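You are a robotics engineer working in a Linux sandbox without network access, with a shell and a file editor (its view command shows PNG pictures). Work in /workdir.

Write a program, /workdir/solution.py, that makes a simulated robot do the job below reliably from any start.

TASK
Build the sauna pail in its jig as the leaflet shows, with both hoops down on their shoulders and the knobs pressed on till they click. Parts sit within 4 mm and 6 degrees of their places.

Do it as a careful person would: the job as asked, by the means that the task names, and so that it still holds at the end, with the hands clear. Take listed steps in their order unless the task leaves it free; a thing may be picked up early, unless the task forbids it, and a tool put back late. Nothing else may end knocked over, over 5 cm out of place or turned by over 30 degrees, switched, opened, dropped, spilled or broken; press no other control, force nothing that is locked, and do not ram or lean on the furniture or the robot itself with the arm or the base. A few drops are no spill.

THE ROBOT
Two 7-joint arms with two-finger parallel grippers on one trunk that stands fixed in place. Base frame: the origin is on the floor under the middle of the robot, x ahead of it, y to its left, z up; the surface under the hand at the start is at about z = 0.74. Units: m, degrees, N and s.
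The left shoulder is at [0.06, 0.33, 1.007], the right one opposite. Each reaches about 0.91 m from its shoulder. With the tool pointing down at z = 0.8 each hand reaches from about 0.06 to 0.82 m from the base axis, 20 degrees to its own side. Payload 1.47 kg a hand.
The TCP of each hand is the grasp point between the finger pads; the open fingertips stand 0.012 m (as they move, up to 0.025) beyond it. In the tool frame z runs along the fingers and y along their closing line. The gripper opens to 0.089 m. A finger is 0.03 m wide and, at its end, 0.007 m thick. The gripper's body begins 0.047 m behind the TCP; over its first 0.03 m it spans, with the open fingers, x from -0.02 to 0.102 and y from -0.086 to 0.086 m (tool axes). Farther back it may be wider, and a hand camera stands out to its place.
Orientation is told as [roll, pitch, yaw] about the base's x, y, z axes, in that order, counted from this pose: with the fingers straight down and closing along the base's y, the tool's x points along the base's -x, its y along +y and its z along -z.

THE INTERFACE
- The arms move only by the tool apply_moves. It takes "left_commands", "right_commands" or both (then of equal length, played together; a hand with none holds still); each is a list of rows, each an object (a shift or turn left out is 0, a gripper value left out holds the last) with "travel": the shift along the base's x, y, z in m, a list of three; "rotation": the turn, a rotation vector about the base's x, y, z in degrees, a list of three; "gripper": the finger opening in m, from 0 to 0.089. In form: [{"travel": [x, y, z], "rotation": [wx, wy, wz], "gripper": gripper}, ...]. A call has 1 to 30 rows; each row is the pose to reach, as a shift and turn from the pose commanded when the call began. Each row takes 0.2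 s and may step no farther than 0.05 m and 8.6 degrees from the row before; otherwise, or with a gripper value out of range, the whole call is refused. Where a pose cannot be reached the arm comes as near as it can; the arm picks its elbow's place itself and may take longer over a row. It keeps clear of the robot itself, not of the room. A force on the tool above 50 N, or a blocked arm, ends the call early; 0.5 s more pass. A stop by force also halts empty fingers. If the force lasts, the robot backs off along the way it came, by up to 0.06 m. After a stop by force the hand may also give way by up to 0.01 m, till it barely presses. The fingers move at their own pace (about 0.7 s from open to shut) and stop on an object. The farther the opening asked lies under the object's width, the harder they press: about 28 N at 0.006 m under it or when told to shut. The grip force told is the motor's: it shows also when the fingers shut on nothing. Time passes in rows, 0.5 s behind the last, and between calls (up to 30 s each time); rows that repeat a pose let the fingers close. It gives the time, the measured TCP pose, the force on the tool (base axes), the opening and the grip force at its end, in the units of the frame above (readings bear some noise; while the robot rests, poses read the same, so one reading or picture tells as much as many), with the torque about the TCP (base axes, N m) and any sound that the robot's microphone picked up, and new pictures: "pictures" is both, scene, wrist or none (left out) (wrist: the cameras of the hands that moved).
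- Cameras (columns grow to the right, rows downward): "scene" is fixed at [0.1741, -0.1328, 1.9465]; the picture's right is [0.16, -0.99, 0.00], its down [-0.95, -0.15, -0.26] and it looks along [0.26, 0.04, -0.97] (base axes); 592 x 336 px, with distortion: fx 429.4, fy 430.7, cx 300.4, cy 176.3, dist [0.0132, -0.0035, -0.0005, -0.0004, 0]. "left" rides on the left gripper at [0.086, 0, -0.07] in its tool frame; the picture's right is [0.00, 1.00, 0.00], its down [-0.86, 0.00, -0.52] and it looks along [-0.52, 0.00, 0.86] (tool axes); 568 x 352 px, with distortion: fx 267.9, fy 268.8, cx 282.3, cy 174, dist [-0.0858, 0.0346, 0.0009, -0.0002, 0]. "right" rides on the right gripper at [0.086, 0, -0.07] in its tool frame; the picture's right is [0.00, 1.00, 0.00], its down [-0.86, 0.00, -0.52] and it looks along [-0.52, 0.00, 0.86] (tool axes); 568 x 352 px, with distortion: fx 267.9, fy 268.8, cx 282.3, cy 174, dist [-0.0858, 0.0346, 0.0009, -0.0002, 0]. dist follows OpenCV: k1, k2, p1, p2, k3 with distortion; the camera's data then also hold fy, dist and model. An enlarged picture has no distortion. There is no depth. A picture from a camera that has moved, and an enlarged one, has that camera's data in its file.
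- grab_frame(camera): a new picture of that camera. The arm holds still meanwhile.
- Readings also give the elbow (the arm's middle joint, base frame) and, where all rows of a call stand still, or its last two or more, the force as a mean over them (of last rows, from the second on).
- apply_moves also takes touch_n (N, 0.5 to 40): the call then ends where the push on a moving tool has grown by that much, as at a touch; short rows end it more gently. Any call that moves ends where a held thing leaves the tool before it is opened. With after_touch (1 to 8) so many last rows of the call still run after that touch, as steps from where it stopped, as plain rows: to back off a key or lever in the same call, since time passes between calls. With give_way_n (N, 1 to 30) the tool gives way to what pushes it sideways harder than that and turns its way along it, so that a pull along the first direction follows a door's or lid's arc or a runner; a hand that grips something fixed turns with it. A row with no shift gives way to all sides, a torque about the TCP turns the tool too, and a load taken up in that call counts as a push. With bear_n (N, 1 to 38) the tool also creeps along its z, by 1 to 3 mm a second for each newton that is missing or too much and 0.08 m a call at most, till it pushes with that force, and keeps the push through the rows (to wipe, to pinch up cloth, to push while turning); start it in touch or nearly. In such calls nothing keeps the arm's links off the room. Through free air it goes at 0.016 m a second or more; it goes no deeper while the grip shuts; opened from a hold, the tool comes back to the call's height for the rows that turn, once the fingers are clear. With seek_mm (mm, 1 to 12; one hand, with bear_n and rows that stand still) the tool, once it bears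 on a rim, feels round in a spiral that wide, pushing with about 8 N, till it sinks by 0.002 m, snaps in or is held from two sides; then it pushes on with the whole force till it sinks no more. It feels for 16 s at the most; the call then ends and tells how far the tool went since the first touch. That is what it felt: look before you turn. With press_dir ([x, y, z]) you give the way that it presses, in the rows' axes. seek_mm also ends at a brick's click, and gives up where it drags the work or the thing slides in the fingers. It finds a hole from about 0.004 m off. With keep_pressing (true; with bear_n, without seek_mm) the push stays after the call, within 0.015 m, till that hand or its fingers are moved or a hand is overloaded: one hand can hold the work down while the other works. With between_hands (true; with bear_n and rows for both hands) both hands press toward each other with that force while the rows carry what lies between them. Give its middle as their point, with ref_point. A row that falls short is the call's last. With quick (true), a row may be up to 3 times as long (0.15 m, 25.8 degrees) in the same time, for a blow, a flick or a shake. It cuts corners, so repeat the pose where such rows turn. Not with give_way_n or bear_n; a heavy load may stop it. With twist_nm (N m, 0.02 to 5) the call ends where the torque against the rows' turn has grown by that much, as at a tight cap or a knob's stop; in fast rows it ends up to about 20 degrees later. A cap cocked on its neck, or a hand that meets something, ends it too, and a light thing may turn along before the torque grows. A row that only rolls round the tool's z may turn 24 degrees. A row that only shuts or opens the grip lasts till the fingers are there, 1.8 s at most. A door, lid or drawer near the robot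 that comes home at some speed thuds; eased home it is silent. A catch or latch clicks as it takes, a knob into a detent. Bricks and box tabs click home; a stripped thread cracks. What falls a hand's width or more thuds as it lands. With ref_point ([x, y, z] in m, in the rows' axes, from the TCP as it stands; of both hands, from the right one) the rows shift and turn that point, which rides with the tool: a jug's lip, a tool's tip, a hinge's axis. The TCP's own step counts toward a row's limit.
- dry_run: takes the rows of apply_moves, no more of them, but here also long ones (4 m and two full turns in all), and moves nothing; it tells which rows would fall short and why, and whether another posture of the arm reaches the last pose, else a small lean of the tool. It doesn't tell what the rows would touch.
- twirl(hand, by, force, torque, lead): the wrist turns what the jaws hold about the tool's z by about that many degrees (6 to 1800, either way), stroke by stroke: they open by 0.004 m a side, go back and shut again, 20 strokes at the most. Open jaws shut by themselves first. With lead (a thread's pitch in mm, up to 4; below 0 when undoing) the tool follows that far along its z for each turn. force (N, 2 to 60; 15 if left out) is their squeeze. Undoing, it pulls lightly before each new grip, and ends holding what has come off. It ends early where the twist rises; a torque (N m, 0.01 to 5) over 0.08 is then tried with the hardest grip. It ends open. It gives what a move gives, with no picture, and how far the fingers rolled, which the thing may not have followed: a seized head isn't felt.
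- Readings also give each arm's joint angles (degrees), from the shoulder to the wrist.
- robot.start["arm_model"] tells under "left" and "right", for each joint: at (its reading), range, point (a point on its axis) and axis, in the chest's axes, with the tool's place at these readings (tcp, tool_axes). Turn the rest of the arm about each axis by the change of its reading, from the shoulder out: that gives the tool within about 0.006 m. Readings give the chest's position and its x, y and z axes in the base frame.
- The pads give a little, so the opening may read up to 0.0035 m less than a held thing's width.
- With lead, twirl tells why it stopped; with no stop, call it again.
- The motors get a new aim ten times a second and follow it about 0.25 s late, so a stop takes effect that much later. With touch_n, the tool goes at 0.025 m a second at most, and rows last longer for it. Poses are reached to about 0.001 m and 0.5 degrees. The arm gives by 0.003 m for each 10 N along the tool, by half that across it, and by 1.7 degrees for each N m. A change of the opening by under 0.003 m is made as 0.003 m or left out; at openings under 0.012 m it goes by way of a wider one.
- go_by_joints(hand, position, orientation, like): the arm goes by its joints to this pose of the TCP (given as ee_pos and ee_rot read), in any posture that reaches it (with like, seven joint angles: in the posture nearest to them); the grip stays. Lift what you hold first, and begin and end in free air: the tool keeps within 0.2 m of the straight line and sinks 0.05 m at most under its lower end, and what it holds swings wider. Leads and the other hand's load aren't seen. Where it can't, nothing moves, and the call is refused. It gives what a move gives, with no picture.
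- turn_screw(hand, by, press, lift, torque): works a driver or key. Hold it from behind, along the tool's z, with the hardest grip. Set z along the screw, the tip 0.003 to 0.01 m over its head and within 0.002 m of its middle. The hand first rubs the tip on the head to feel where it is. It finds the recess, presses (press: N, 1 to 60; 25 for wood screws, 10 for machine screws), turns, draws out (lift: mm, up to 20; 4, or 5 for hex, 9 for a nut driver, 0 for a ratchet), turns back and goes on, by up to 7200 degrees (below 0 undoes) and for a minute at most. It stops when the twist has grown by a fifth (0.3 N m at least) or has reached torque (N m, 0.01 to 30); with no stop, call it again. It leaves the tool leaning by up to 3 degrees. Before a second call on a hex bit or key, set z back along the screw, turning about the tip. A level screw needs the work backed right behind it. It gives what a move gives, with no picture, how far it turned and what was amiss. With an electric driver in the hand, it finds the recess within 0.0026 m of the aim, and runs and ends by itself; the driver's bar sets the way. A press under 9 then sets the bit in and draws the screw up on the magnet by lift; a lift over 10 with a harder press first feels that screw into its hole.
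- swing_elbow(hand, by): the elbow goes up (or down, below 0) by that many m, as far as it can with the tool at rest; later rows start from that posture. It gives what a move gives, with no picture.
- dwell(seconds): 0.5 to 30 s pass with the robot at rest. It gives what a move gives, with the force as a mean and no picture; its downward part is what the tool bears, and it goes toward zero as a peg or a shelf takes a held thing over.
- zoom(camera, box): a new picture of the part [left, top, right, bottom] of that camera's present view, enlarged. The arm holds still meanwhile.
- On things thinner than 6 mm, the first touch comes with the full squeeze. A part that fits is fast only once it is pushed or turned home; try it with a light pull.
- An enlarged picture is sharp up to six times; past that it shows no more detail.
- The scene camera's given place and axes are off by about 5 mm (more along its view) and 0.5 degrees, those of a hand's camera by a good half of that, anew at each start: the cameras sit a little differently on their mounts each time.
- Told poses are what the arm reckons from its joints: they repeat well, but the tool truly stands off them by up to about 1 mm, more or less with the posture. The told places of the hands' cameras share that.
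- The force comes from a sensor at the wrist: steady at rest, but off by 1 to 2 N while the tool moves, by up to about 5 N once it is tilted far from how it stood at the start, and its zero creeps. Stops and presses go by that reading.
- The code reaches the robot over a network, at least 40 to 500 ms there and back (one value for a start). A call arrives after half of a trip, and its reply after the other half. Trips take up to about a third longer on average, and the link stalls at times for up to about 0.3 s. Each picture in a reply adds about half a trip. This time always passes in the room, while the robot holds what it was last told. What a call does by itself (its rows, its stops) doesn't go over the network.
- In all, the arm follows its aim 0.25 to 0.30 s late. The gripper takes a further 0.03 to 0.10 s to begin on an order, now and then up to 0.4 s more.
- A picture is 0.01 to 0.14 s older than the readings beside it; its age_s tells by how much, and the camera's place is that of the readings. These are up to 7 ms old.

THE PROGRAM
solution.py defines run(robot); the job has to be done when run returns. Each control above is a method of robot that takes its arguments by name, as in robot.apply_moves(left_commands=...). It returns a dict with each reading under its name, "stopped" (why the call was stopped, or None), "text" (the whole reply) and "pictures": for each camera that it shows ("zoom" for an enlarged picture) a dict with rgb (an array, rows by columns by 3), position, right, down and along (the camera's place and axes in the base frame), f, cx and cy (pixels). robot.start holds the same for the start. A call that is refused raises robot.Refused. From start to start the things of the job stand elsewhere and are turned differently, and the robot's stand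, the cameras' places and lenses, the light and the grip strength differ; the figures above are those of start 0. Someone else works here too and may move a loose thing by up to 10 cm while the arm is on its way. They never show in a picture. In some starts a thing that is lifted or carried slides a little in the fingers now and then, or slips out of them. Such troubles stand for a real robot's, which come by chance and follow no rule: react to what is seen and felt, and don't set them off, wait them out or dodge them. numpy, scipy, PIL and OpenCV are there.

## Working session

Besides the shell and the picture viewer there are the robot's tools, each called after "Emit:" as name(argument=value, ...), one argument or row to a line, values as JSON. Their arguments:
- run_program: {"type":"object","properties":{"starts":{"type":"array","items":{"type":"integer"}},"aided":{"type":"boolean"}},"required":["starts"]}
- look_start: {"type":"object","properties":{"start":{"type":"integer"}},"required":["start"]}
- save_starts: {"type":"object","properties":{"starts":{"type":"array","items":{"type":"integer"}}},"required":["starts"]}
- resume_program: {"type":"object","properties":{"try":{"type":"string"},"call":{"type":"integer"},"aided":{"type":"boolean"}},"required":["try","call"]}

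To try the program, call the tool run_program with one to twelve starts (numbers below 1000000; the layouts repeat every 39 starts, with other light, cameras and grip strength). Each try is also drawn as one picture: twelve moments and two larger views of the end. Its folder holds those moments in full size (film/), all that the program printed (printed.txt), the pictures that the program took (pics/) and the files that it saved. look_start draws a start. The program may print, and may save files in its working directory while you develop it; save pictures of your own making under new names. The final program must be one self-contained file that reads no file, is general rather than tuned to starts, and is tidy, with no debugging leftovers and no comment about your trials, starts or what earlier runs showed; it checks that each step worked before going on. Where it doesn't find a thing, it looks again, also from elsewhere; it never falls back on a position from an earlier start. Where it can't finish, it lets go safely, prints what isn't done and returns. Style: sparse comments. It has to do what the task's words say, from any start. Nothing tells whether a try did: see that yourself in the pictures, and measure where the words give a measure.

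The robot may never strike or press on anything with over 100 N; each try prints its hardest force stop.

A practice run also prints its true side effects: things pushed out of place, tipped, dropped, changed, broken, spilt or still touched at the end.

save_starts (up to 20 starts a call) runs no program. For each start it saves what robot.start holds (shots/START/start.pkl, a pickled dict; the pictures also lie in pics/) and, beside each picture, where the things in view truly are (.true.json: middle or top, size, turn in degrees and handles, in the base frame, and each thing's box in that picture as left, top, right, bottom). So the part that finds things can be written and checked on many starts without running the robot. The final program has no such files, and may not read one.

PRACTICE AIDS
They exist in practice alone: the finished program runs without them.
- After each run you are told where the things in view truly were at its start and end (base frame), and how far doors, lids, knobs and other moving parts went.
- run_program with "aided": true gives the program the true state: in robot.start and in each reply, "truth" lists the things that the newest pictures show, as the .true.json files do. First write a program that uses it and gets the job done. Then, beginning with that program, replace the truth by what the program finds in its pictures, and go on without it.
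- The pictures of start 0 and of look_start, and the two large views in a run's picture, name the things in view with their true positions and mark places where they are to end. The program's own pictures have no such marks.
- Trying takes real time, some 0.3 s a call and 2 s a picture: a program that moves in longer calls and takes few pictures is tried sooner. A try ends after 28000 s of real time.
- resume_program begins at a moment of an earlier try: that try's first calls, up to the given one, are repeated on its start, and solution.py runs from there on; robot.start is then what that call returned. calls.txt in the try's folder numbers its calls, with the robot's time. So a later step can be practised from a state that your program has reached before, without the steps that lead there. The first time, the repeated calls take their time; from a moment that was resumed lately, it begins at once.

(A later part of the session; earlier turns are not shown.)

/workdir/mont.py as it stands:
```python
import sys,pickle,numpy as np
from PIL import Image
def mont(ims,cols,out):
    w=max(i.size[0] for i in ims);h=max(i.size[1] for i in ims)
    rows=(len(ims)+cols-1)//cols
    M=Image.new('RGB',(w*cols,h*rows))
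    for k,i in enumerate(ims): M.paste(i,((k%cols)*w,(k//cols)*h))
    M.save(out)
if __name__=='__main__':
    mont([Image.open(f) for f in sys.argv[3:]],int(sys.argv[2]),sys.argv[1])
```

View /workdir/v/m0.png

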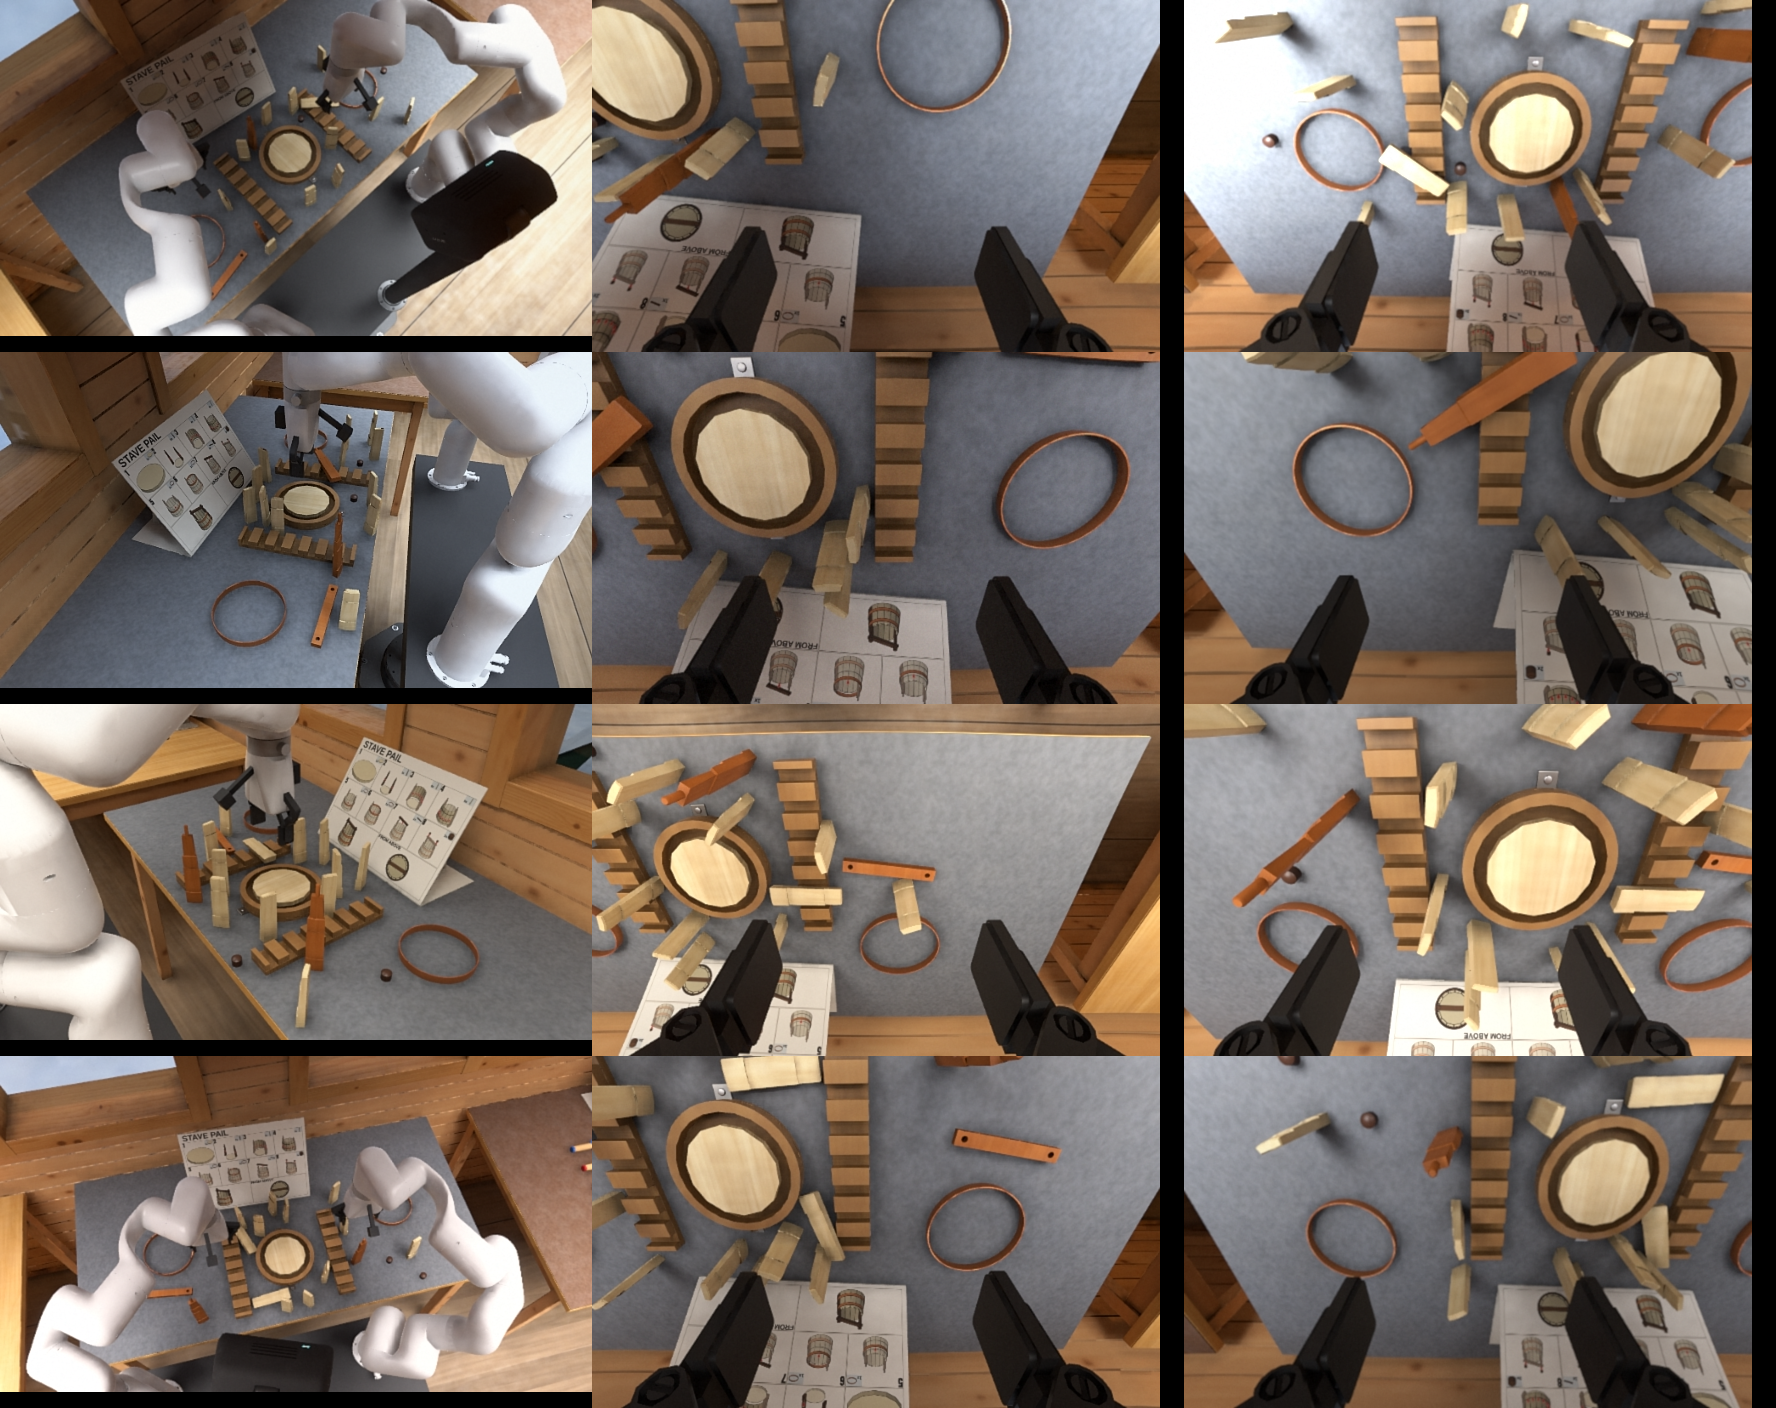

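View /workdir/v/m1.png

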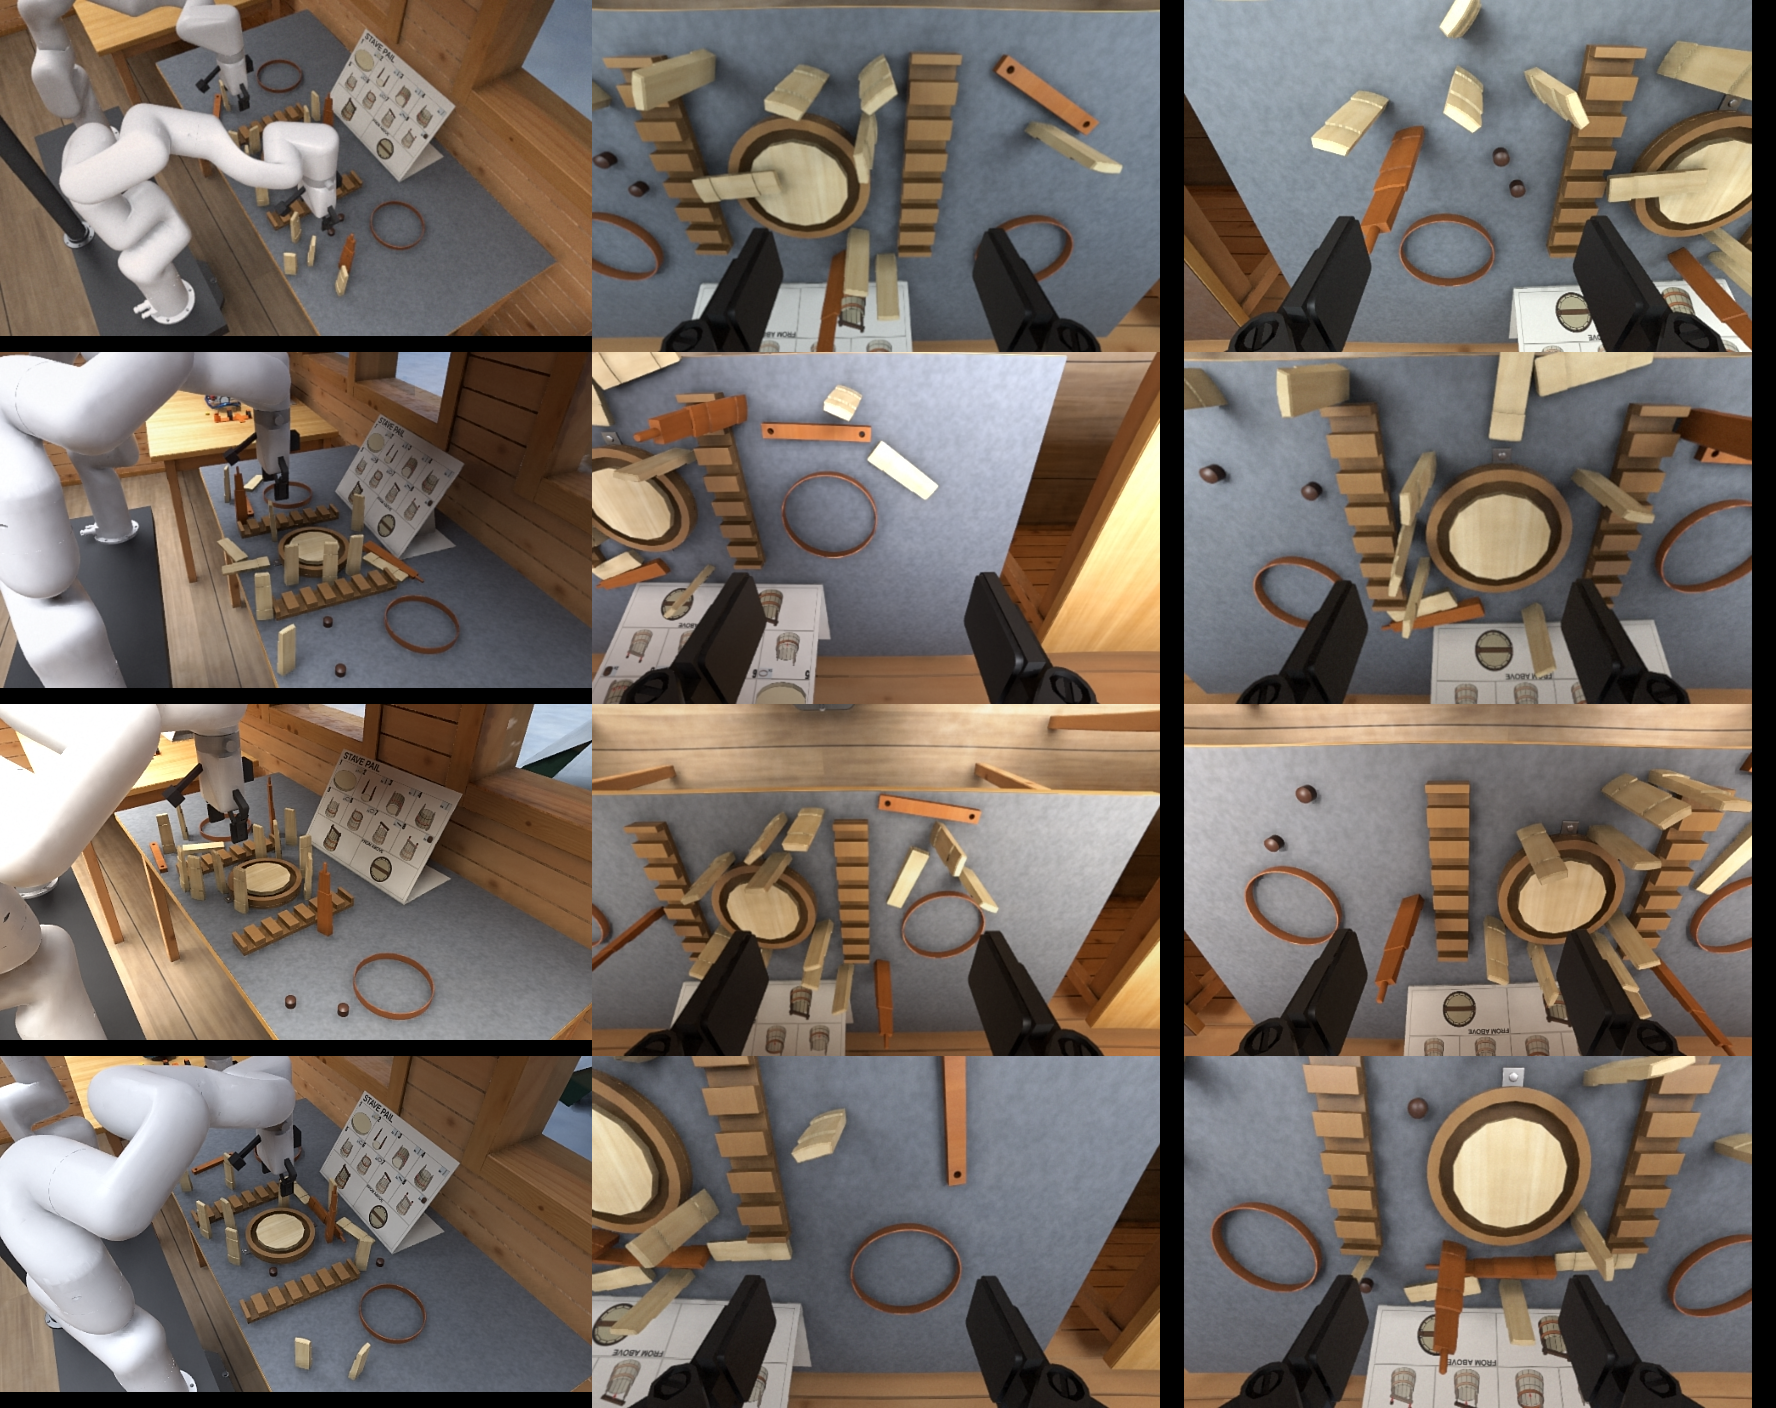

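View /workdir/v/m2.png

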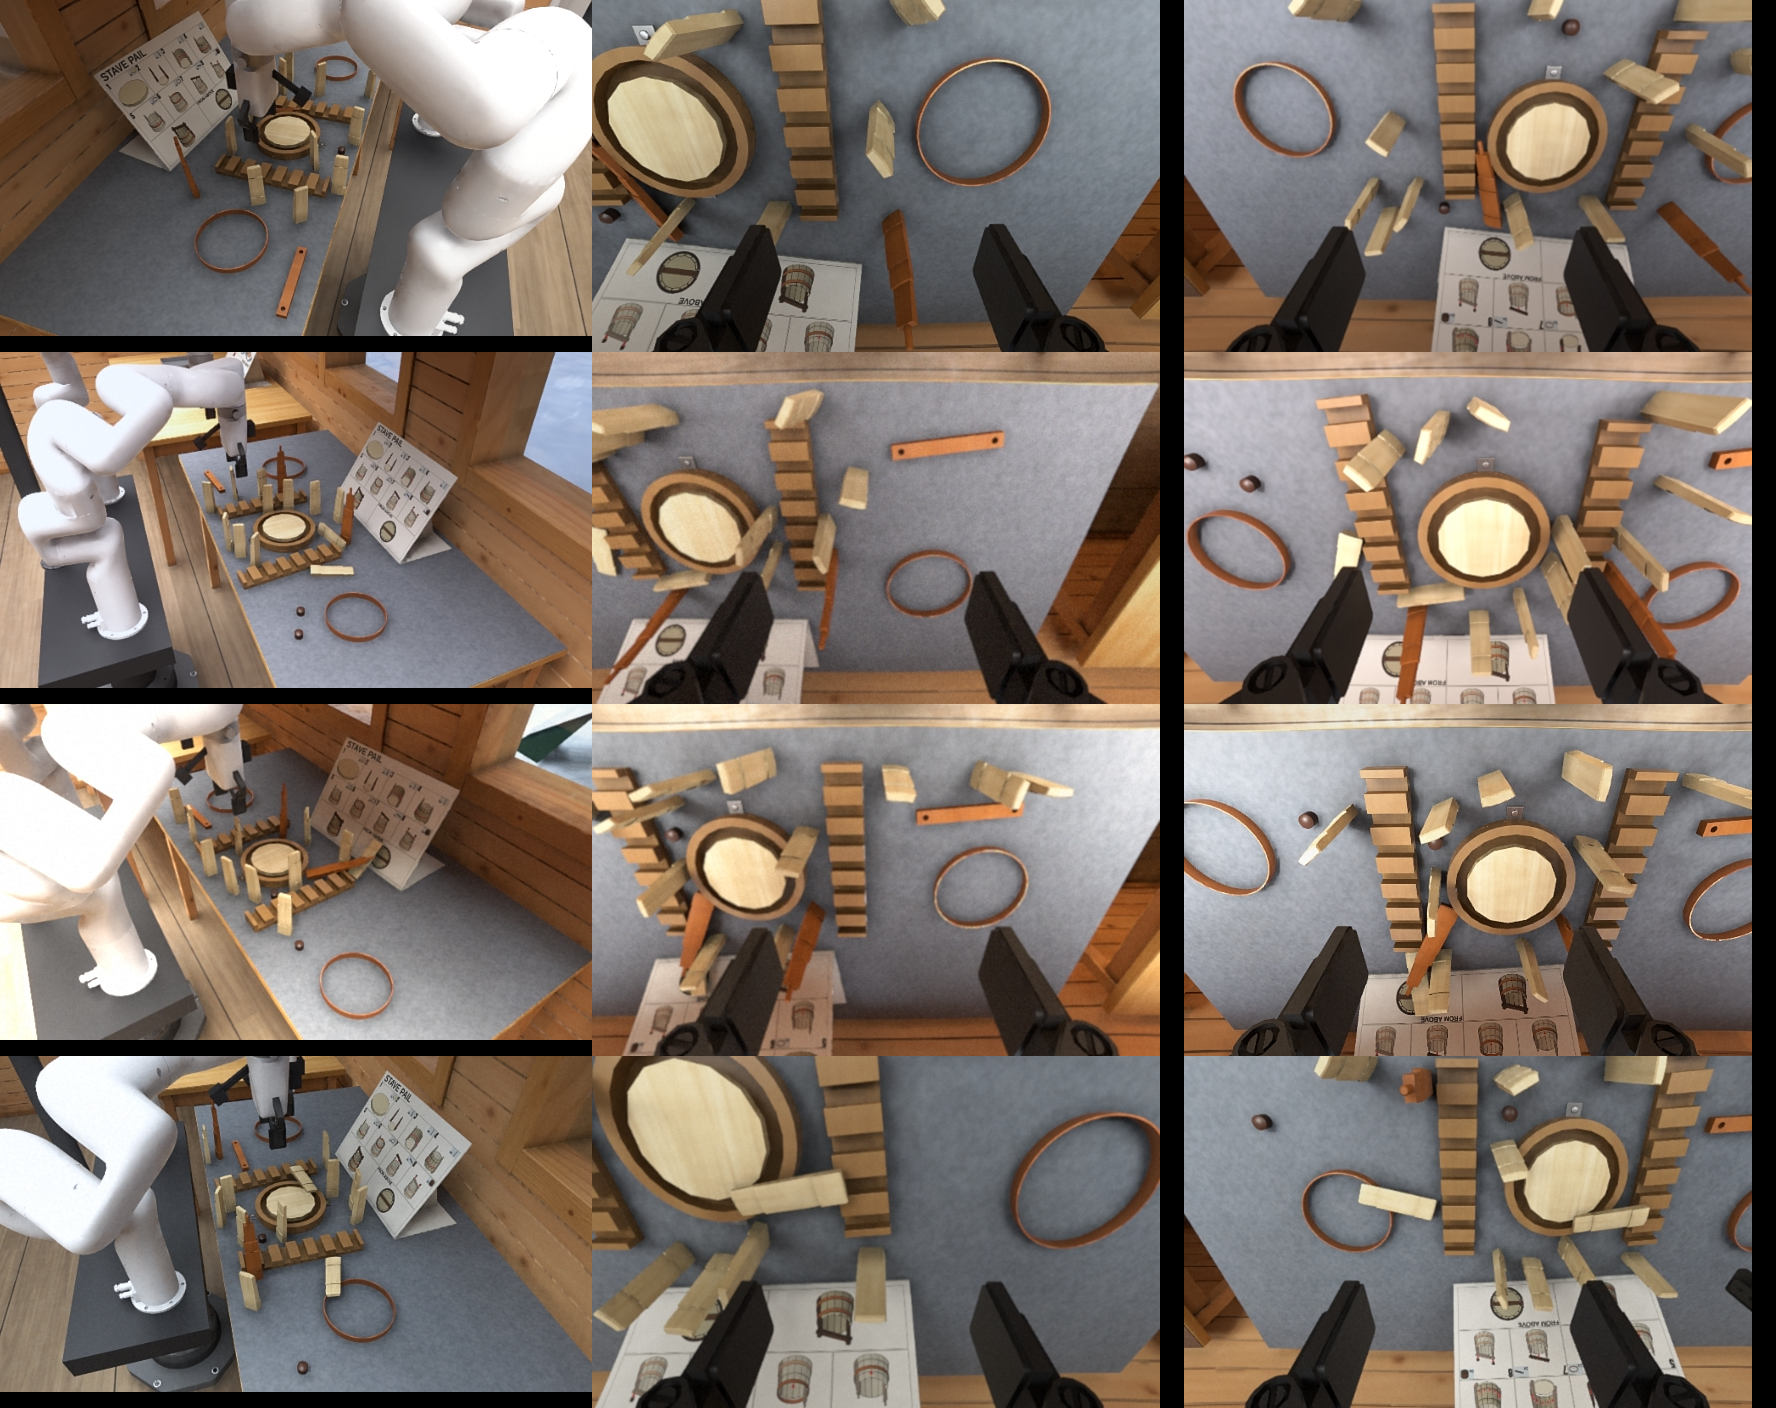

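```bash
cd /workdir; mkdir -p src; cat > src/a_base.py <<'E'
"""Builds the stave pail in its jig: staves, two hoops, handle bar and knobs, in the leaflet's order."""
import itertools

import cv2
import numpy as np
from scipy import ndimage
from scipy.spatial import ConvexHull, cKDTree
from scipy.spatial.transform import Rotation

HANDS = ('left', 'right')
UP = np.array([0.0, 0.0, 1.0])
MM = 1e-3


class GiveUp(Exception):
    pass


# ---------------------------------------------------------------- poses

def unit(v):
    v = np.asarray(v, float)
    return v / np.maximum(np.linalg.norm(v, axis=-1, keepdims=True), 1e-12)


def turn(vector):
    """Rotation matrix of a rotation vector in degrees."""
    return cv2.Rodrigues(np.radians(np.asarray(vector, float)))[0]


def rx(a):
    return turn([a, 0, 0])


def ry(a):
    return turn([0, a, 0])


def rz(a):
    return turn([0, 0, a])


def rotvec(R):
    return Rotation.from_matrix(R).as_rotvec(degrees=True)


def pose(p=(0, 0, 0), R=None):
    T = np.eye(4)
    T[:3, 3] = p
    if R is not None:
        T[:3, :3] = R
    return T


def inv(T):
    return pose(-T[:3, :3].T @ T[:3, 3], T[:3, :3].T)


def put(T, points):
    return np.asarray(points) @ T[:3, :3].T + T[:3, 3]


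def shifted(T, d):
    return pose(T[:3, 3] + d, T[:3, :3])


def gap(A, B):
    """Distance and angle between two poses."""
    return np.linalg.norm(A[:3, 3] - B[:3, 3]), np.linalg.norm(rotvec(A[:3, :3] @ B[:3, :3].T))


def blend(A, B, s):
    w = rotvec(B[:3, :3] @ A[:3, :3].T)
    return pose(A[:3, 3] + s * (B[:3, 3] - A[:3, 3]), turn(s * w) @ A[:3, :3])


def heading(v):
    return np.degrees(np.arctan2(v[1], v[0]))


def wrap(a, period=360.0):
    return (a + period / 2) % period - period / 2


DOWN = np.diag([-1.0, 1.0, -1.0])
MOUNT = pose([0.086, 0, -0.07], ry(-31.2) @ rz(90))


# ---------------------------------------------------------------- arm model

class Arm:
    """Forward and inverse kinematics, for many postures at once."""

    def __init__(self, start, hand):
        m = start['arm_model'][hand]
        chest = pose(start['chest position'], np.array(start['chest axes']).T)
        self.at = np.array(m['at'])
        self.range = np.array(m['range'])
        self.point = put(chest, m['point'])
        self.axis = unit(np.array(m['axis']) @ chest[:3, :3].T)
        self.tool = chest @ pose(m['tcp'], Rotation.from_matrix(np.array(m['tool_axes']).T).as_matrix())
        self.cross = np.array([np.cross(np.eye(3), a) for a in self.axis])
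        self.sign = np.sign(self.axis[0, 2])

    def forward(self, q):
        q = np.radians(np.atleast_2d(q) - self.at)
        n = len(q)
        R, t = np.tile(np.eye(3), (n, 1, 1)), np.zeros((n, 3))
        points, axes = np.empty((n, 7, 3)), np.empty((n, 7, 3))
        for j, K in enumerate(self.cross):
            points[:, j], axes[:, j] = R @ self.point[j] + t, R @ self.axis[j]
            R = R @ (np.eye(3) + np.sin(q[:, j, None, None]) * K + (1 - np.cos(q[:, j, None, None])) * (K @ K))
            t = points[:, j] - R @ self.point[j]
        T = np.tile(np.eye(4), (n, 1, 1))
        T[:, :3, :3], T[:, :3, 3] = R @ self.tool[:3, :3], R @ self.tool[:3, 3] + t
        return T, points, axes

    def inverse(self, goals, q, steps=25, stiff=0.0):
        """Postures near q for these tool poses, and which were reached. The third joint moves only by `stiff`."""
        goals = np.reshape(goals, (-1, 4, 4))
        q = np.array(np.broadcast_to(q, (len(goals), 7)), float)
        weight = np.array([1, 1, stiff, 1, 1, 1, 1.0])
        for _ in range(steps):
            T, points, axes = self.forward(q)
            w = Rotation.from_matrix(goals[:, :3, :3] @ T[:, :3, :3].transpose(0, 2, 1)).as_rotvec()
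            error = np.c_[goals[:, :3, 3] - T[:, :3, 3], 0.3 * w]
            miss = np.linalg.norm(error, axis=1)
            if miss.max() < 1e-4:
                break
            J = np.concatenate([np.cross(axes, T[:, None, :3, 3] - points), 0.3 * axes], 2) * weight[:, None]
            dq = (J @ np.linalg.solve(J.transpose(0, 2, 1) @ J + 1e-4 * np.eye(6), error[..., None]))[..., 0] * weight
            q += np.degrees(dq * np.minimum(1, 0.5 / (np.abs(dq).max(1, keepdims=True) + 1e-9)))
            q[:, [1, 3]] = np.clip(q[:, [1, 3]], self.range[[1, 3], 0], self.range[[1, 3], 1])
        return q, miss < 1e-3

    def slack(self, q):
        return np.minimum(q - self.range[:, 0], self.range[:, 1] - q).min(-1)

    def postures(self, goals, swivel=0.0):
        """Elbow-up postures with the third joint at `swivel`."""
        goals = np.reshape(goals, (-1, 4, 4))
        wrist = goals[:, :3, 3] - 0.25 * goals[:, :3, 2] - self.point[0]
        q = np.tile([0, 0, 0, 100, 0, 80, 0.0], (len(goals), 1))
        q[:, 2] = swivel
        q[:, 0] = self.sign * np.degrees(np.arctan2(wrist[:, 1], wrist[:, 0])) - q[:, 2]
        T, _, axes = self.forward(q)
        w = Rotation.from_matrix(goals[:, :3, :3] @ T[:, :3, :3].transpose(0, 2, 1)).as_rotvec(degrees=True)
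        q[:, 6] = (w * axes[:, 6]).sum(1)
        q, ok = self.inverse(goals, q)
        q[:, [0, 4, 6]] = wrap(q[:, [0, 4, 6]])
        return q, ok & (self.slack(q) > 4)
E
python - <<'E'
exec(open('src/a_base.py').read())
import pickle,time
print(MOUNT.round(3))
d=pickle.load(open('shots/3/start.pkl','rb'))
for h in HANDS:
    a=Arm(d,h)
    print(a.forward(d[h+'_joint angles'])[0][0].round(3),d[h+'_ee_pos'])
    print(h,a.sign)
    for y in (0,60,120,180,-120,-60):
        print(y,*[np.round(x[0]) for x in a.postures(pose([0.5,0,0.87],rz(y)@DOWN))])
    G=np.array([pose([x,y,0.87],DOWN) for x in np.arange(.2,.85,.05) for y in np.arange(-.6,.61,.1)])
    t=time.time();q,ok=a.postures(G);print(time.time()-t); print(ok.reshape(13,13)*1)
a=Arm(d,'right'); print(a.forward([22.3, -3.1, 10.0, 116.5, -22.4, 43.1, -134.4])[0][0].round(4),a.forward([22.3, -3.1, 10.0, 116.5, -22.4, 43.1, -134.4])[1].round(3))
print(a.forward([44.3, 30.4, -36.8, 99.6, 21.2, 57.1, 99.7])[0][0].round(4))
E
```

```text
[[ 0.    -0.855 -0.518  0.086]
 [ 1.     0.     0.     0.   ]
 [ 0.    -0.518  0.855 -0.07 ]
 [ 0.     0.     0.     1.   ]]
[[-1.000e+00  1.000e-03 -1.000e-03  4.040e-01]
 [ 1.000e-03  1.000e+00 -2.000e-03  4.970e-01]
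 [ 1.000e-03 -2.000e-03 -1.000e+00  1.044e+00]
 [ 0.000e+00  0.000e+00  0.000e+00  1.000e+00]] [0.4041, 0.4974, 1.0444]
left -1.0
0 [  37.   21.    0.  106.   -0.   53. -143.] 1.0
60 [ 37.  21.   0. 106.  -0.  53. -83.] 1.0
120 [ 37.  21.   0. 106.  -0.  53. -23.] 1.0
180 [ 37.  21.   0. 106.  -0.  53.  37.] 1.0
-120 [ 37.  21.   0. 106.  -0.  53.  97.] 1.0
-60 [ 37.  21.   0. 106.  -0.  53. 157.] 1.0
0.019773006439208984
[[0 0 0 1 1 1 1 1 1 0 0 1 1]
 [0 0 0 1 1 1 1 1 1 0 1 1 1]
 [0 0 0 1 1 1 1 1 1 0 1 1 1]
 [0 0 0 1 1 1 1 1 1 0 1 1 1]
 [0 0 0 1 1 1 1 1 1 0 1 1 1]
 [0 0 0 0 1 1 1 1 1 0 1 1 1]
 [0 0 0 0 1 1 1 1 1 0 1 1 1]
 [0 0 0 0 0 1 1 1 1 0 0 1 1]
 [0 0 0 0 0 1 1 1 1 0 0 1 1]
 [0 0 0 0 0 0 1 1 1 0 0 1 1]
 [0 0 0 0 0 0 0 1 1 0 0 1 1]
 [0 0 0 0 0 0 0 0 1 0 0 1 0]
 [0 0 0 0 0 0 0 0 0 0 0 0 0]]
[[-1.000e+00  1.000e-03  1.000e-03  4.630e-01]
 [ 1.000e-03  1.000e+00  1.000e-03 -6.000e-03]
 [-1.000e-03  1.000e-03 -1.000e+00  1.101e+00]
 [ 0.000e+00  0.000e+00  0.000e+00  1.000e+00]] [0.4635, -0.0065, 1.1003]
right 1.0
0 [  37.   21.    0.  106.   -0.   53. -143.] 1.0
60 [ 37.  21.   0. 106.  -0.  53. 157.] 1.0
120 [ 37.  21.   0. 106.  -0.  53.  97.] 1.0
180 [ 37.  21.   0. 106.  -0.  53.  37.] 1.0
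-120 [ 37.  21.   0. 106.  -0.  53. -23.] 1.0
-60 [ 37.  21.   0. 106.  -0.  53. -83.] 1.0
0.020160913467407227
[[1 1 0 0 1 1 1 1 1 1 0 0 0]
 [1 1 1 0 1 1 1 1 1 1 0 0 0]
 [1 1 1 0 1 1 1 1 1 1 0 0 0]
 [1 1 1 0 1 1 1 1 1 1 0 0 0]
 [1 1 1 0 1 1 1 1 1 1 0 0 0]
 [1 1 1 0 1 1 1 1 1 0 0 0 0]
 [1 1 1 0 1 1 1 1 1 0 0 0 0]
 [1 1 0 0 1 1 1 1 0 0 0 0 0]
 [1 1 0 0 1 1 1 1 0 0 0 0 0]
 [1 1 0 0 1 1 1 0 0 0 0 0 0]
 [1 1 0 0 1 1 0 0 0 0 0 0 0]
 [0 1 0 0 1 0 0 0 0 0 0 0 0]
 [0 0 0 0 0 0 0 0 0 0 0 0 0]]
[[-8.6760e-01 -5.0000e-04  4.9730e-01  5.5050e-01]
 [-2.5000e-03  1.0000e+00 -3.4000e-03 -7.0700e-02]
 [-4.9730e-01 -4.2000e-03 -8.6760e-01  1.0492e+00]
 [ 0.0000e+00  0.0000e+00  0.0000e+00  1.0000e+00]] [[[ 0.06  -0.33   1.007]
  [ 0.06  -0.33   1.007]
  [ 0.045 -0.336  1.3  ]
  [ 0.09  -0.308  1.302]
  [ 0.382 -0.124  1.237]
  [ 0.382 -0.124  1.237]
  [ 0.476 -0.07   1.179]]]
[[-1.759e-01 -9.844e-01 -1.000e-04  6.169e-01]
 [-9.844e-01  1.759e-01  6.000e-04 -1.984e-01]
 [-6.000e-04  2.000e-04 -1.000e+00  8.662e-01]
 [ 0.000e+00  0.000e+00  0.000e+00  1.000e+00]]
```

```bash
cd /workdir; cat > devlib.py <<'E'
import pickle
def look(eye,target,yaw=None):
    eye=np.array(eye,float);a=unit(np.array(target)-eye)
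    h=np.array([np.cos(np.radians(yaw)),np.sin(np.radians(yaw)),0]) if yaw is not None else a
    r=np.cross([0,0,1],h);r=unit(r-a*(r@a))
    return pose(eye,np.array([r,np.cross(a,r),a]).T)@inv(MOUNT)
class D:
    def __init__(s,robot):
        s.r=robot;s.last=robot.start;s.log=[];s.arm={h:Arm(robot.start,h) for h in HANDS}
    def pose(s,h): return pose(s.last[h+'_ee_pos'],Rotation.from_euler('xyz',s.last[h+'_ee_rot'],degrees=True).as_matrix()@DOWN)
    def go(s,h,T,sw=(0,20,-20,40,-40)):
        for w in sw:
            q,ok=s.arm[h].postures(T,w)
            if ok[0]: break
        else: print('no ik',h,T[:3,3]);return False
        try: s.last=s.r.go_by_joints(hand=h,position=T[:3,3].tolist(),orientation=Rotation.from_matrix(T[:3,:3]@DOWN).as_euler('xyz',degrees=True).tolist(),like=q[0].tolist())
        except s.r.Refused as e: print('refused',h,T[:3,3],e); return False
        print('go',h,q[0].round(),s.last[h+'_joint angles'],s.last['clock'],s.last['stopped'])
        return True
    def move(s,h,T,grip=None,step=0.03,deg=7,hold=0,**kw):
        A=s.pose(h)
        d=T[:3,3]-A[:3,3]; w=rotvec(T[:3,:3]@A[:3,:3].T)
        n=int(max(1,np.ceil(np.linalg.norm(d)/step),np.ceil(np.linalg.norm(w)/deg)))
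        if n+hold>30:
            s.move(h,blend(A,T,.5),grip,step,deg); return s.move(h,T,grip,step,deg,hold,**kw)
        rows=[dict(travel=(d*min(i,n)/n).tolist(),rotation=(w*min(i,n)/n).tolist()) for i in range(1,n+1+hold)]
        if grip is not None:
            for r in rows: r['gripper']=grip
        s.last=s.r.apply_moves(**{h+'_commands':rows},**kw)
        if s.last['stopped']: print('stopped',s.last['stopped'])
        return s.last
    def grip(s,h,w):
        s.last=s.r.apply_moves(**{h+'_commands':[dict(gripper=w)]}); return s.last
    def keep(s,c,tag,r,key):
        s.log.append(dict(tag=tag,cam=c,pic=r['pictures'][key],st={k:v for k,v in s.last.items() if k not in('pictures','truth','text')},truth=r.get('truth'))); return r['pictures'][key]
    def shot(s,c,tag=''): return s.keep(c,tag,s.r.grab_frame(camera=c),c)
    def zoom(s,c,k,at=(284,176),tag=''):
        w,h=284/k,176/k; u=min(max(at[0],w),568-w);v=min(max(at[1],h),352-h)
        return s.keep(c,tag,s.r.zoom(camera=c,box=[int(u-w),int(v-h),int(u+w),int(v+h)]),'zoom')
    def px(s,h,X):
        c=put(inv(s.pose(h)@MOUNT),X); x=c[:2]/c[2]; r2=x@x
        return x*(1-0.0858*r2+0.0346*r2*r2)*268+[282.3,174]
    def save(s): pickle.dump(s.log,open('log.pkl','wb'))
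E
cat > exp.py <<'E'
def run(robot):
    d=D(robot)
    d.go('left',pose([0.3,0.5,1.12],rz(-40)@DOWN))
    J=np.array([0.425,0.0,0.76])
    def orbit(h,X,tag,views,k):
        for az,el,dist in views:
            e=X-dist*np.array([np.cos(np.radians(az))*np.cos(np.radians(el)),np.sin(np.radians(az))*np.cos(np.radians(el)),-np.sin(np.radians(el))])
            T=look(e,X,az)
            if T[2,3]<0.99: print('low',T[2,3]);continue
            if d.go(h,T):
                d.last=robot.dwell(seconds=0.5)
                d.shot(h,tag); d.zoom(h,k,d.px(h,X),tag)
    orbit('right',J,'jig',[(90,60,.38),(0,60,.38),(-60,60,.38),(180,70,.38),(120,85,.36),(-90,75,.38),(90,40,.48)],2.4)
    orbit('right',np.array([0.418,-0.346,0.748]),'hoop',[(90,60,.38),(-90,60,.38),(180,85,.36)],2.4)
    orbit('right',np.array([0.24,-0.399,0.749]),'knob',[(180,50,.42),(90,80,.36),(-120,60,.40)],6)
    # tall stave
    R=rz(-139-90+180)@DOWN
    c=np.array([0.236,-0.203,0])+0.003*np.array([np.cos(np.radians(41)),np.sin(np.radians(41)),0])
    d.go('right',pose(c+[0,0,1.05],R))
    d.grip('right',0.05)
    d.move('right',pose(c+[0,0,0.951],R))
    d.shot('right','pre')
    d.grip('right',0.0)
    print(d.last['text'])
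    d.shot('right','held')
    d.move('right',pose(c+[0,0,1.2],R))
    d.go('right',pose([0.45,-0.12,1.22],rz(-90)@DOWN))
    d.go('left',look([0.45,0.18,1.11],[0.45,-0.12,1.11]))
    for y in (-90,-135,-180,-225,-270):
        d.move('right',pose([0.45,-0.12,1.22],rz(y)@DOWN))
        print(y,d.last['right_joint angles'],d.last['right_ee_rot'])
        d.shot('left',f'y{y}')
        for z in (1.18,1.11,1.04): d.zoom('left',3.5,d.px('left',[0.45,-0.12,z]),f'y{y}')
    d.go('left',look([0.45,0.3,1.3],[0.45,-0.12,1.3]))
    for y in (-270,-180,-90):
        d.move('right',pose([0.45,-0.12,1.22],rz(y)@DOWN))
        d.zoom('left',1.5,d.px('left',[0.45,-0.12,1.32]),f'g{y}')
    d.grip('left',0.089)
    d.go('right',pose(c+[0,0,1.2],R))
    d.move('right',pose(c+[0,0,0.96],R))
    d.move('right',pose(c+[0,0,0.945],R),touch_n=3,step=0.003)
    print(d.last['text'])
    d.grip('right',0.03)
    d.move('right',pose(c+[0,0,1.2],R))
    d.grip('right',0.089)
    d.go('right',pose([0.45,-0.12,1.22],rz(-90)@DOWN))
    for w in (0.089,0.05,0.02,0):
        d.grip('right',w)
        d.zoom('left',2,d.px('left',[0.45,-0.12,1.28]),f'w{w}')
        d.shot('right',f'w{w}')
    d.grip('right',0.089)
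    d.move('right',pose([0.45,-0.12,1.22],rz(-180)@DOWN))
    d.zoom('left',1.5,d.px('left',[0.45,-0.12,1.32]),f'open')
    d.go('right',pose([0.3,-0.5,1.12],rz(40)@DOWN))
    orbit('left',np.array([0.507,0.438,0.748]),'wide',[(-90,60,.38),(90,60,.38),(180,85,.36)],2.4)
    orbit('left',np.array([0.31,0.34,0.748]),'bar',[(-90,60,.38),(90,70,.38),(180,85,.36),(180,50,.42)],2.4)
    d.save()
E
cat src/a_base.py devlib.py exp.py > solution.py
```

```text
(no output)
```

Emit:
run_program(
  starts=[3],
  aided=true,
)

```text
start 3: the program ran to its end; ended at 156 s after 146 calls; force stops 0; side effects: none; picture: runs/007_start3/film.png
truly, at the start (base frame, m): tall brown stave middle [0.236, -0.203, 0.839], turned -139.0 degrees; short pale stave middle [0.617, -0.198, 0.802], turned 170.0 degrees; short pale stave middle [0.451, -0.102, 0.802], turned -177.0 degrees; short pale stave middle [0.603, -0.08, 0.802], turned 132.0 degrees; short pale stave middle [0.313, -0.042, 0.802], turned -53.0 degrees; short pale stave middle [0.556, 0.059, 0.802], turned 20.0 degrees; short pale stave middle [0.568, -0.003, 0.802], turned -134.0 degrees; tall brown stave middle [0.282, 0.053, 0.839], turned 126.0 degrees; short pale stave middle [0.424, 0.245, 0.802], turned 118.0 degrees; short pale stave middle [0.232, 0.236, 0.802], turned -169.0 degrees; short pale stave middle [0.236, -0.009, 0.802], turned -145.0 degrees; short pale stave middle [0.519, 0.116, 0.802], turned 102.0 degrees; short pale stave middle [0.328, 0.476, 0.802], turned -83.0 degrees; short pale stave middle [0.242, 0.364, 0.802], turned 102.0 degrees; wide copper hoop middle [0.507, 0.438, 0.748], turned 51.0 degrees; narrow copper hoop middle [0.418, -0.346, 0.748],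 turned 52.0 degrees
truly, at the end (base frame, m): tall brown stave middle [0.234, -0.205, 0.84], turned -140.0 degrees; short pale stave middle [0.617, -0.198, 0.802], turned 170.0 degrees; short pale stave middle [0.451, -0.102, 0.802], turned -177.0 degrees; short pale stave middle [0.603, -0.08, 0.802], turned 132.0 degrees; short pale stave middle [0.313, -0.042, 0.802], turned -53.0 degrees; short pale stave middle [0.556, 0.059, 0.802], turned 20.0 degrees; short pale stave middle [0.568, -0.003, 0.802], turned -134.0 degrees; tall brown stave middle [0.282, 0.053, 0.839], turned 126.0 degrees; short pale stave middle [0.424, 0.245, 0.802], turned 118.0 degrees; short pale stave middle [0.232, 0.236, 0.802], turned -169.0 degrees; short pale stave middle [0.236, -0.009, 0.802], turned -145.0 degrees; short pale stave middle [0.519, 0.116, 0.802], turned 102.0 degrees; short pale stave middle [0.328, 0.476, 0.802], turned -83.0 degrees; short pale stave middle [0.242, 0.364, 0.802], turned 102.0 degrees; wide copper hoop middle [0.507, 0.438, 0.748], turned 51.0 degrees; narrow copper hoop middle [0.418, -0.346, 0.748], turned 52.0 degrees
 -61.3] [0.1, 0.0, -90.4]
-135 [26.4, 1.3, 2.0, 72.9, -0.1, 105.8, -16.9] [0.1, 0.0, -134.8]
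-180 [26.3, 1.3, 1.8, 72.7, 0.3, 105.9, 28.3] [-0.3, -0.1, 179.9]
-225 [26.4, 1.2, 2.0, 73.1, 0.1, 105.7, 73.0] [-0.1, -0.1, 135.4]
-270 [26.3, 1.4, 2.0, 72.8, 0.0, 106.1, 118.8] [0.3, 0.1, 89.6]
go left [-14.  -8.   0.  85.  61. 109.  95.] [-12.2, -8.4, -1.8, 84.9, 61.1, 108.8, 94.5] 89.8 None
go right [ 36. -41.   0. 112.  -0. 109. -95.] [37.1, -41.3, -0.4, 112.2, -0.5, 109.2, -94.5] 100.5 None
stopped stopped in row 5 (right hand): the force on the tool changed by as much as was asked; the commanded pose now lies on the row's line, as far along as the tool got
clock: 104.6
left_ee_pos: [0.4501, 0.1956, 1.3375]
left_ee_rot: [0.2, -58.9, -90.3]
left_ft_force: [0.2, -0.6, 0.1]
left_wrist_torque: [0.02, 0.04, 0.01]
left_grip_width: 0.0888
left_finger_force: 0.1
left_joint angles: [-12.1, -8.4, -1.8, 84.9, 61.0, 108.8, 94.6]
left_elbow: [0.0689, 0.3339, 1.3049]
right_ee_pos: [0.2385, -0.2016, 0.9508]
right_ee_rot: [0.1, 0.0, -49.4]
right_ft_force: [0.3, -0.2, 0.0]
right_wrist_torque: [0.03, 0.06, 0.01]
right_grip_width: 0.0081
right_finger_force: 28.0
right_joint angles: [36.5, -54.1, -0.7, 160.8, -0.5, 73.3, -94.3]
right_elbow: [-0.106, -0.4533, 1.221]
right joints allow a turn about the tool's z of: [260.0, -160.0]
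chest position: [-0.0001, -0.0001, 1.0069]
chest axes: [[1.0, 0.0, 0.0], [0.0, 1.0, 0.0], [0.0, 0.0, 1.0]]
stopped in row 5 (right hand): the force on the tool changed by as much as was asked; the commanded pose now lies on the row's line, as far along as the tool got
go right [ 28.   1.   0.  73.  -0. 106. -62.] [28.0, 1.3, 0.2, 72.8, 0.2, 106.0, -62.0] 111.9 None
go right [-35. -34.   0. 123.  -0.  92. 105.] [-35.5, -34.3, 0.0, 122.4, 0.1, 91.9, 104.7] 125.8 None
go left [-25.   3.   0. 107.  -1.  69.  65.] [-18.8, 3.3, -6.5, 106.9, -0.7, 69.4, 65.0] 128.1 None
go left [ -1.  -6.   0. 117.   1.  69. -91.] [-4.4, -5.7, 3.5, 116.9, 1.4, 68.9, -91.4] 133.4 None
go left [-16. -23.   0. 142.  12.  36. -25.] [-17.8, -22.6, 1.4, 142.0, 13.1, 36.0, -25.1] 137.1 None
go left [-24. -41.   0. 146.  -1.  75.  66.] [-24.4, -41.3, 0.5, 145.8, -0.8, 75.1, 66.1] 141.2 None
go left [  1. -47.   0. 147.  11.  80. -91.] [1.2, -46.4, -0.1, 146.7, 11.2, 79.8, -90.9] 146.6 None
go left [ -4. -81.   0. 169.   2.  66.  -4.] [-4.1, -81.1, -0.1, 169.1, 1.9, 65.8, -4.1] 150.6 None
go left [ -1.  -3.   0. 111.  -0.  81.  -1.] [-2.2, -3.0, 1.0, 111.1, -0.2, 80.5, -1.2] 154.5 None
```

```bash
cd /workdir; cat > sh.py <<'E'
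import sys
from mont import *
from PIL import ImageDraw
L=pickle.load(open(sys.argv[1],'rb'))
if len(sys.argv)==2: print([(i,l['tag']) for i,l in enumerate(L)]);sys.exit()
ims=[]
for i in eval(sys.argv[4]):
    im=Image.fromarray(L[i]['pic']['rgb']); ImageDraw.Draw(im).text((3,3),f"{i} {L[i]['tag']}",fill=(255,0,255)); ims.append(im)
mont(ims,int(sys.argv[3]),sys.argv[2])
E
python sh.py runs/007_start3/log.pkl; python sh.py runs/007_start3/log.pkl v/a.png 3 "[1,3,5,7,9,11,13,15,17,21,23,25]"
```

```text
[(0, 'jig'), (1, 'jig'), (2, 'jig'), (3, 'jig'), (4, 'jig'), (5, 'jig'), (6, 'jig'), (7, 'jig'), (8, 'jig'), (9, 'jig'), (10, 'jig'), (11, 'jig'), (12, 'jig'), (13, 'jig'), (14, 'hoop'), (15, 'hoop'), (16, 'hoop'), (17, 'hoop'), (18, 'hoop'), (19, 'hoop'), (20, 'knob'), (21, 'knob'), (22, 'knob'), (23, 'knob'), (24, 'knob'), (25, 'knob'), (26, 'pre'), (27, 'held'), (28, 'y-90'), (29, 'y-90'), (30, 'y-90'), (31, 'y-90'), (32, 'y-135'), (33, 'y-135'), (34, 'y-135'), (35, 'y-135'), (36, 'y-180'), (37, 'y-180'), (38, 'y-180'), (39, 'y-180'), (40, 'y-225'), (41, 'y-225'), (42, 'y-225'), (43, 'y-225'), (44, 'y-270'), (45, 'y-270'), (46, 'y-270'), (47, 'y-270'), (48, 'g-270'), (49, 'g-180'), (50, 'g-90'), (51, 'w0.089'), (52, 'w0.089'), (53, 'w0.05'), (54, 'w0.05'), (55, 'w0.02'), (56, 'w0.02'), (57, 'w0'), (58, 'w0'), (59, 'open'), (60, 'wide'), (61, 'wide'), (62, 'wide'), (63, 'wide'), (64, 'wide'), (65, 'wide'), (66, 'bar'), (67, 'bar'), (68, 'bar'), (69, 'bar'), (70, 'bar'), (71, 'bar'), (72, 'bar'), (73, 'bar')]
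```

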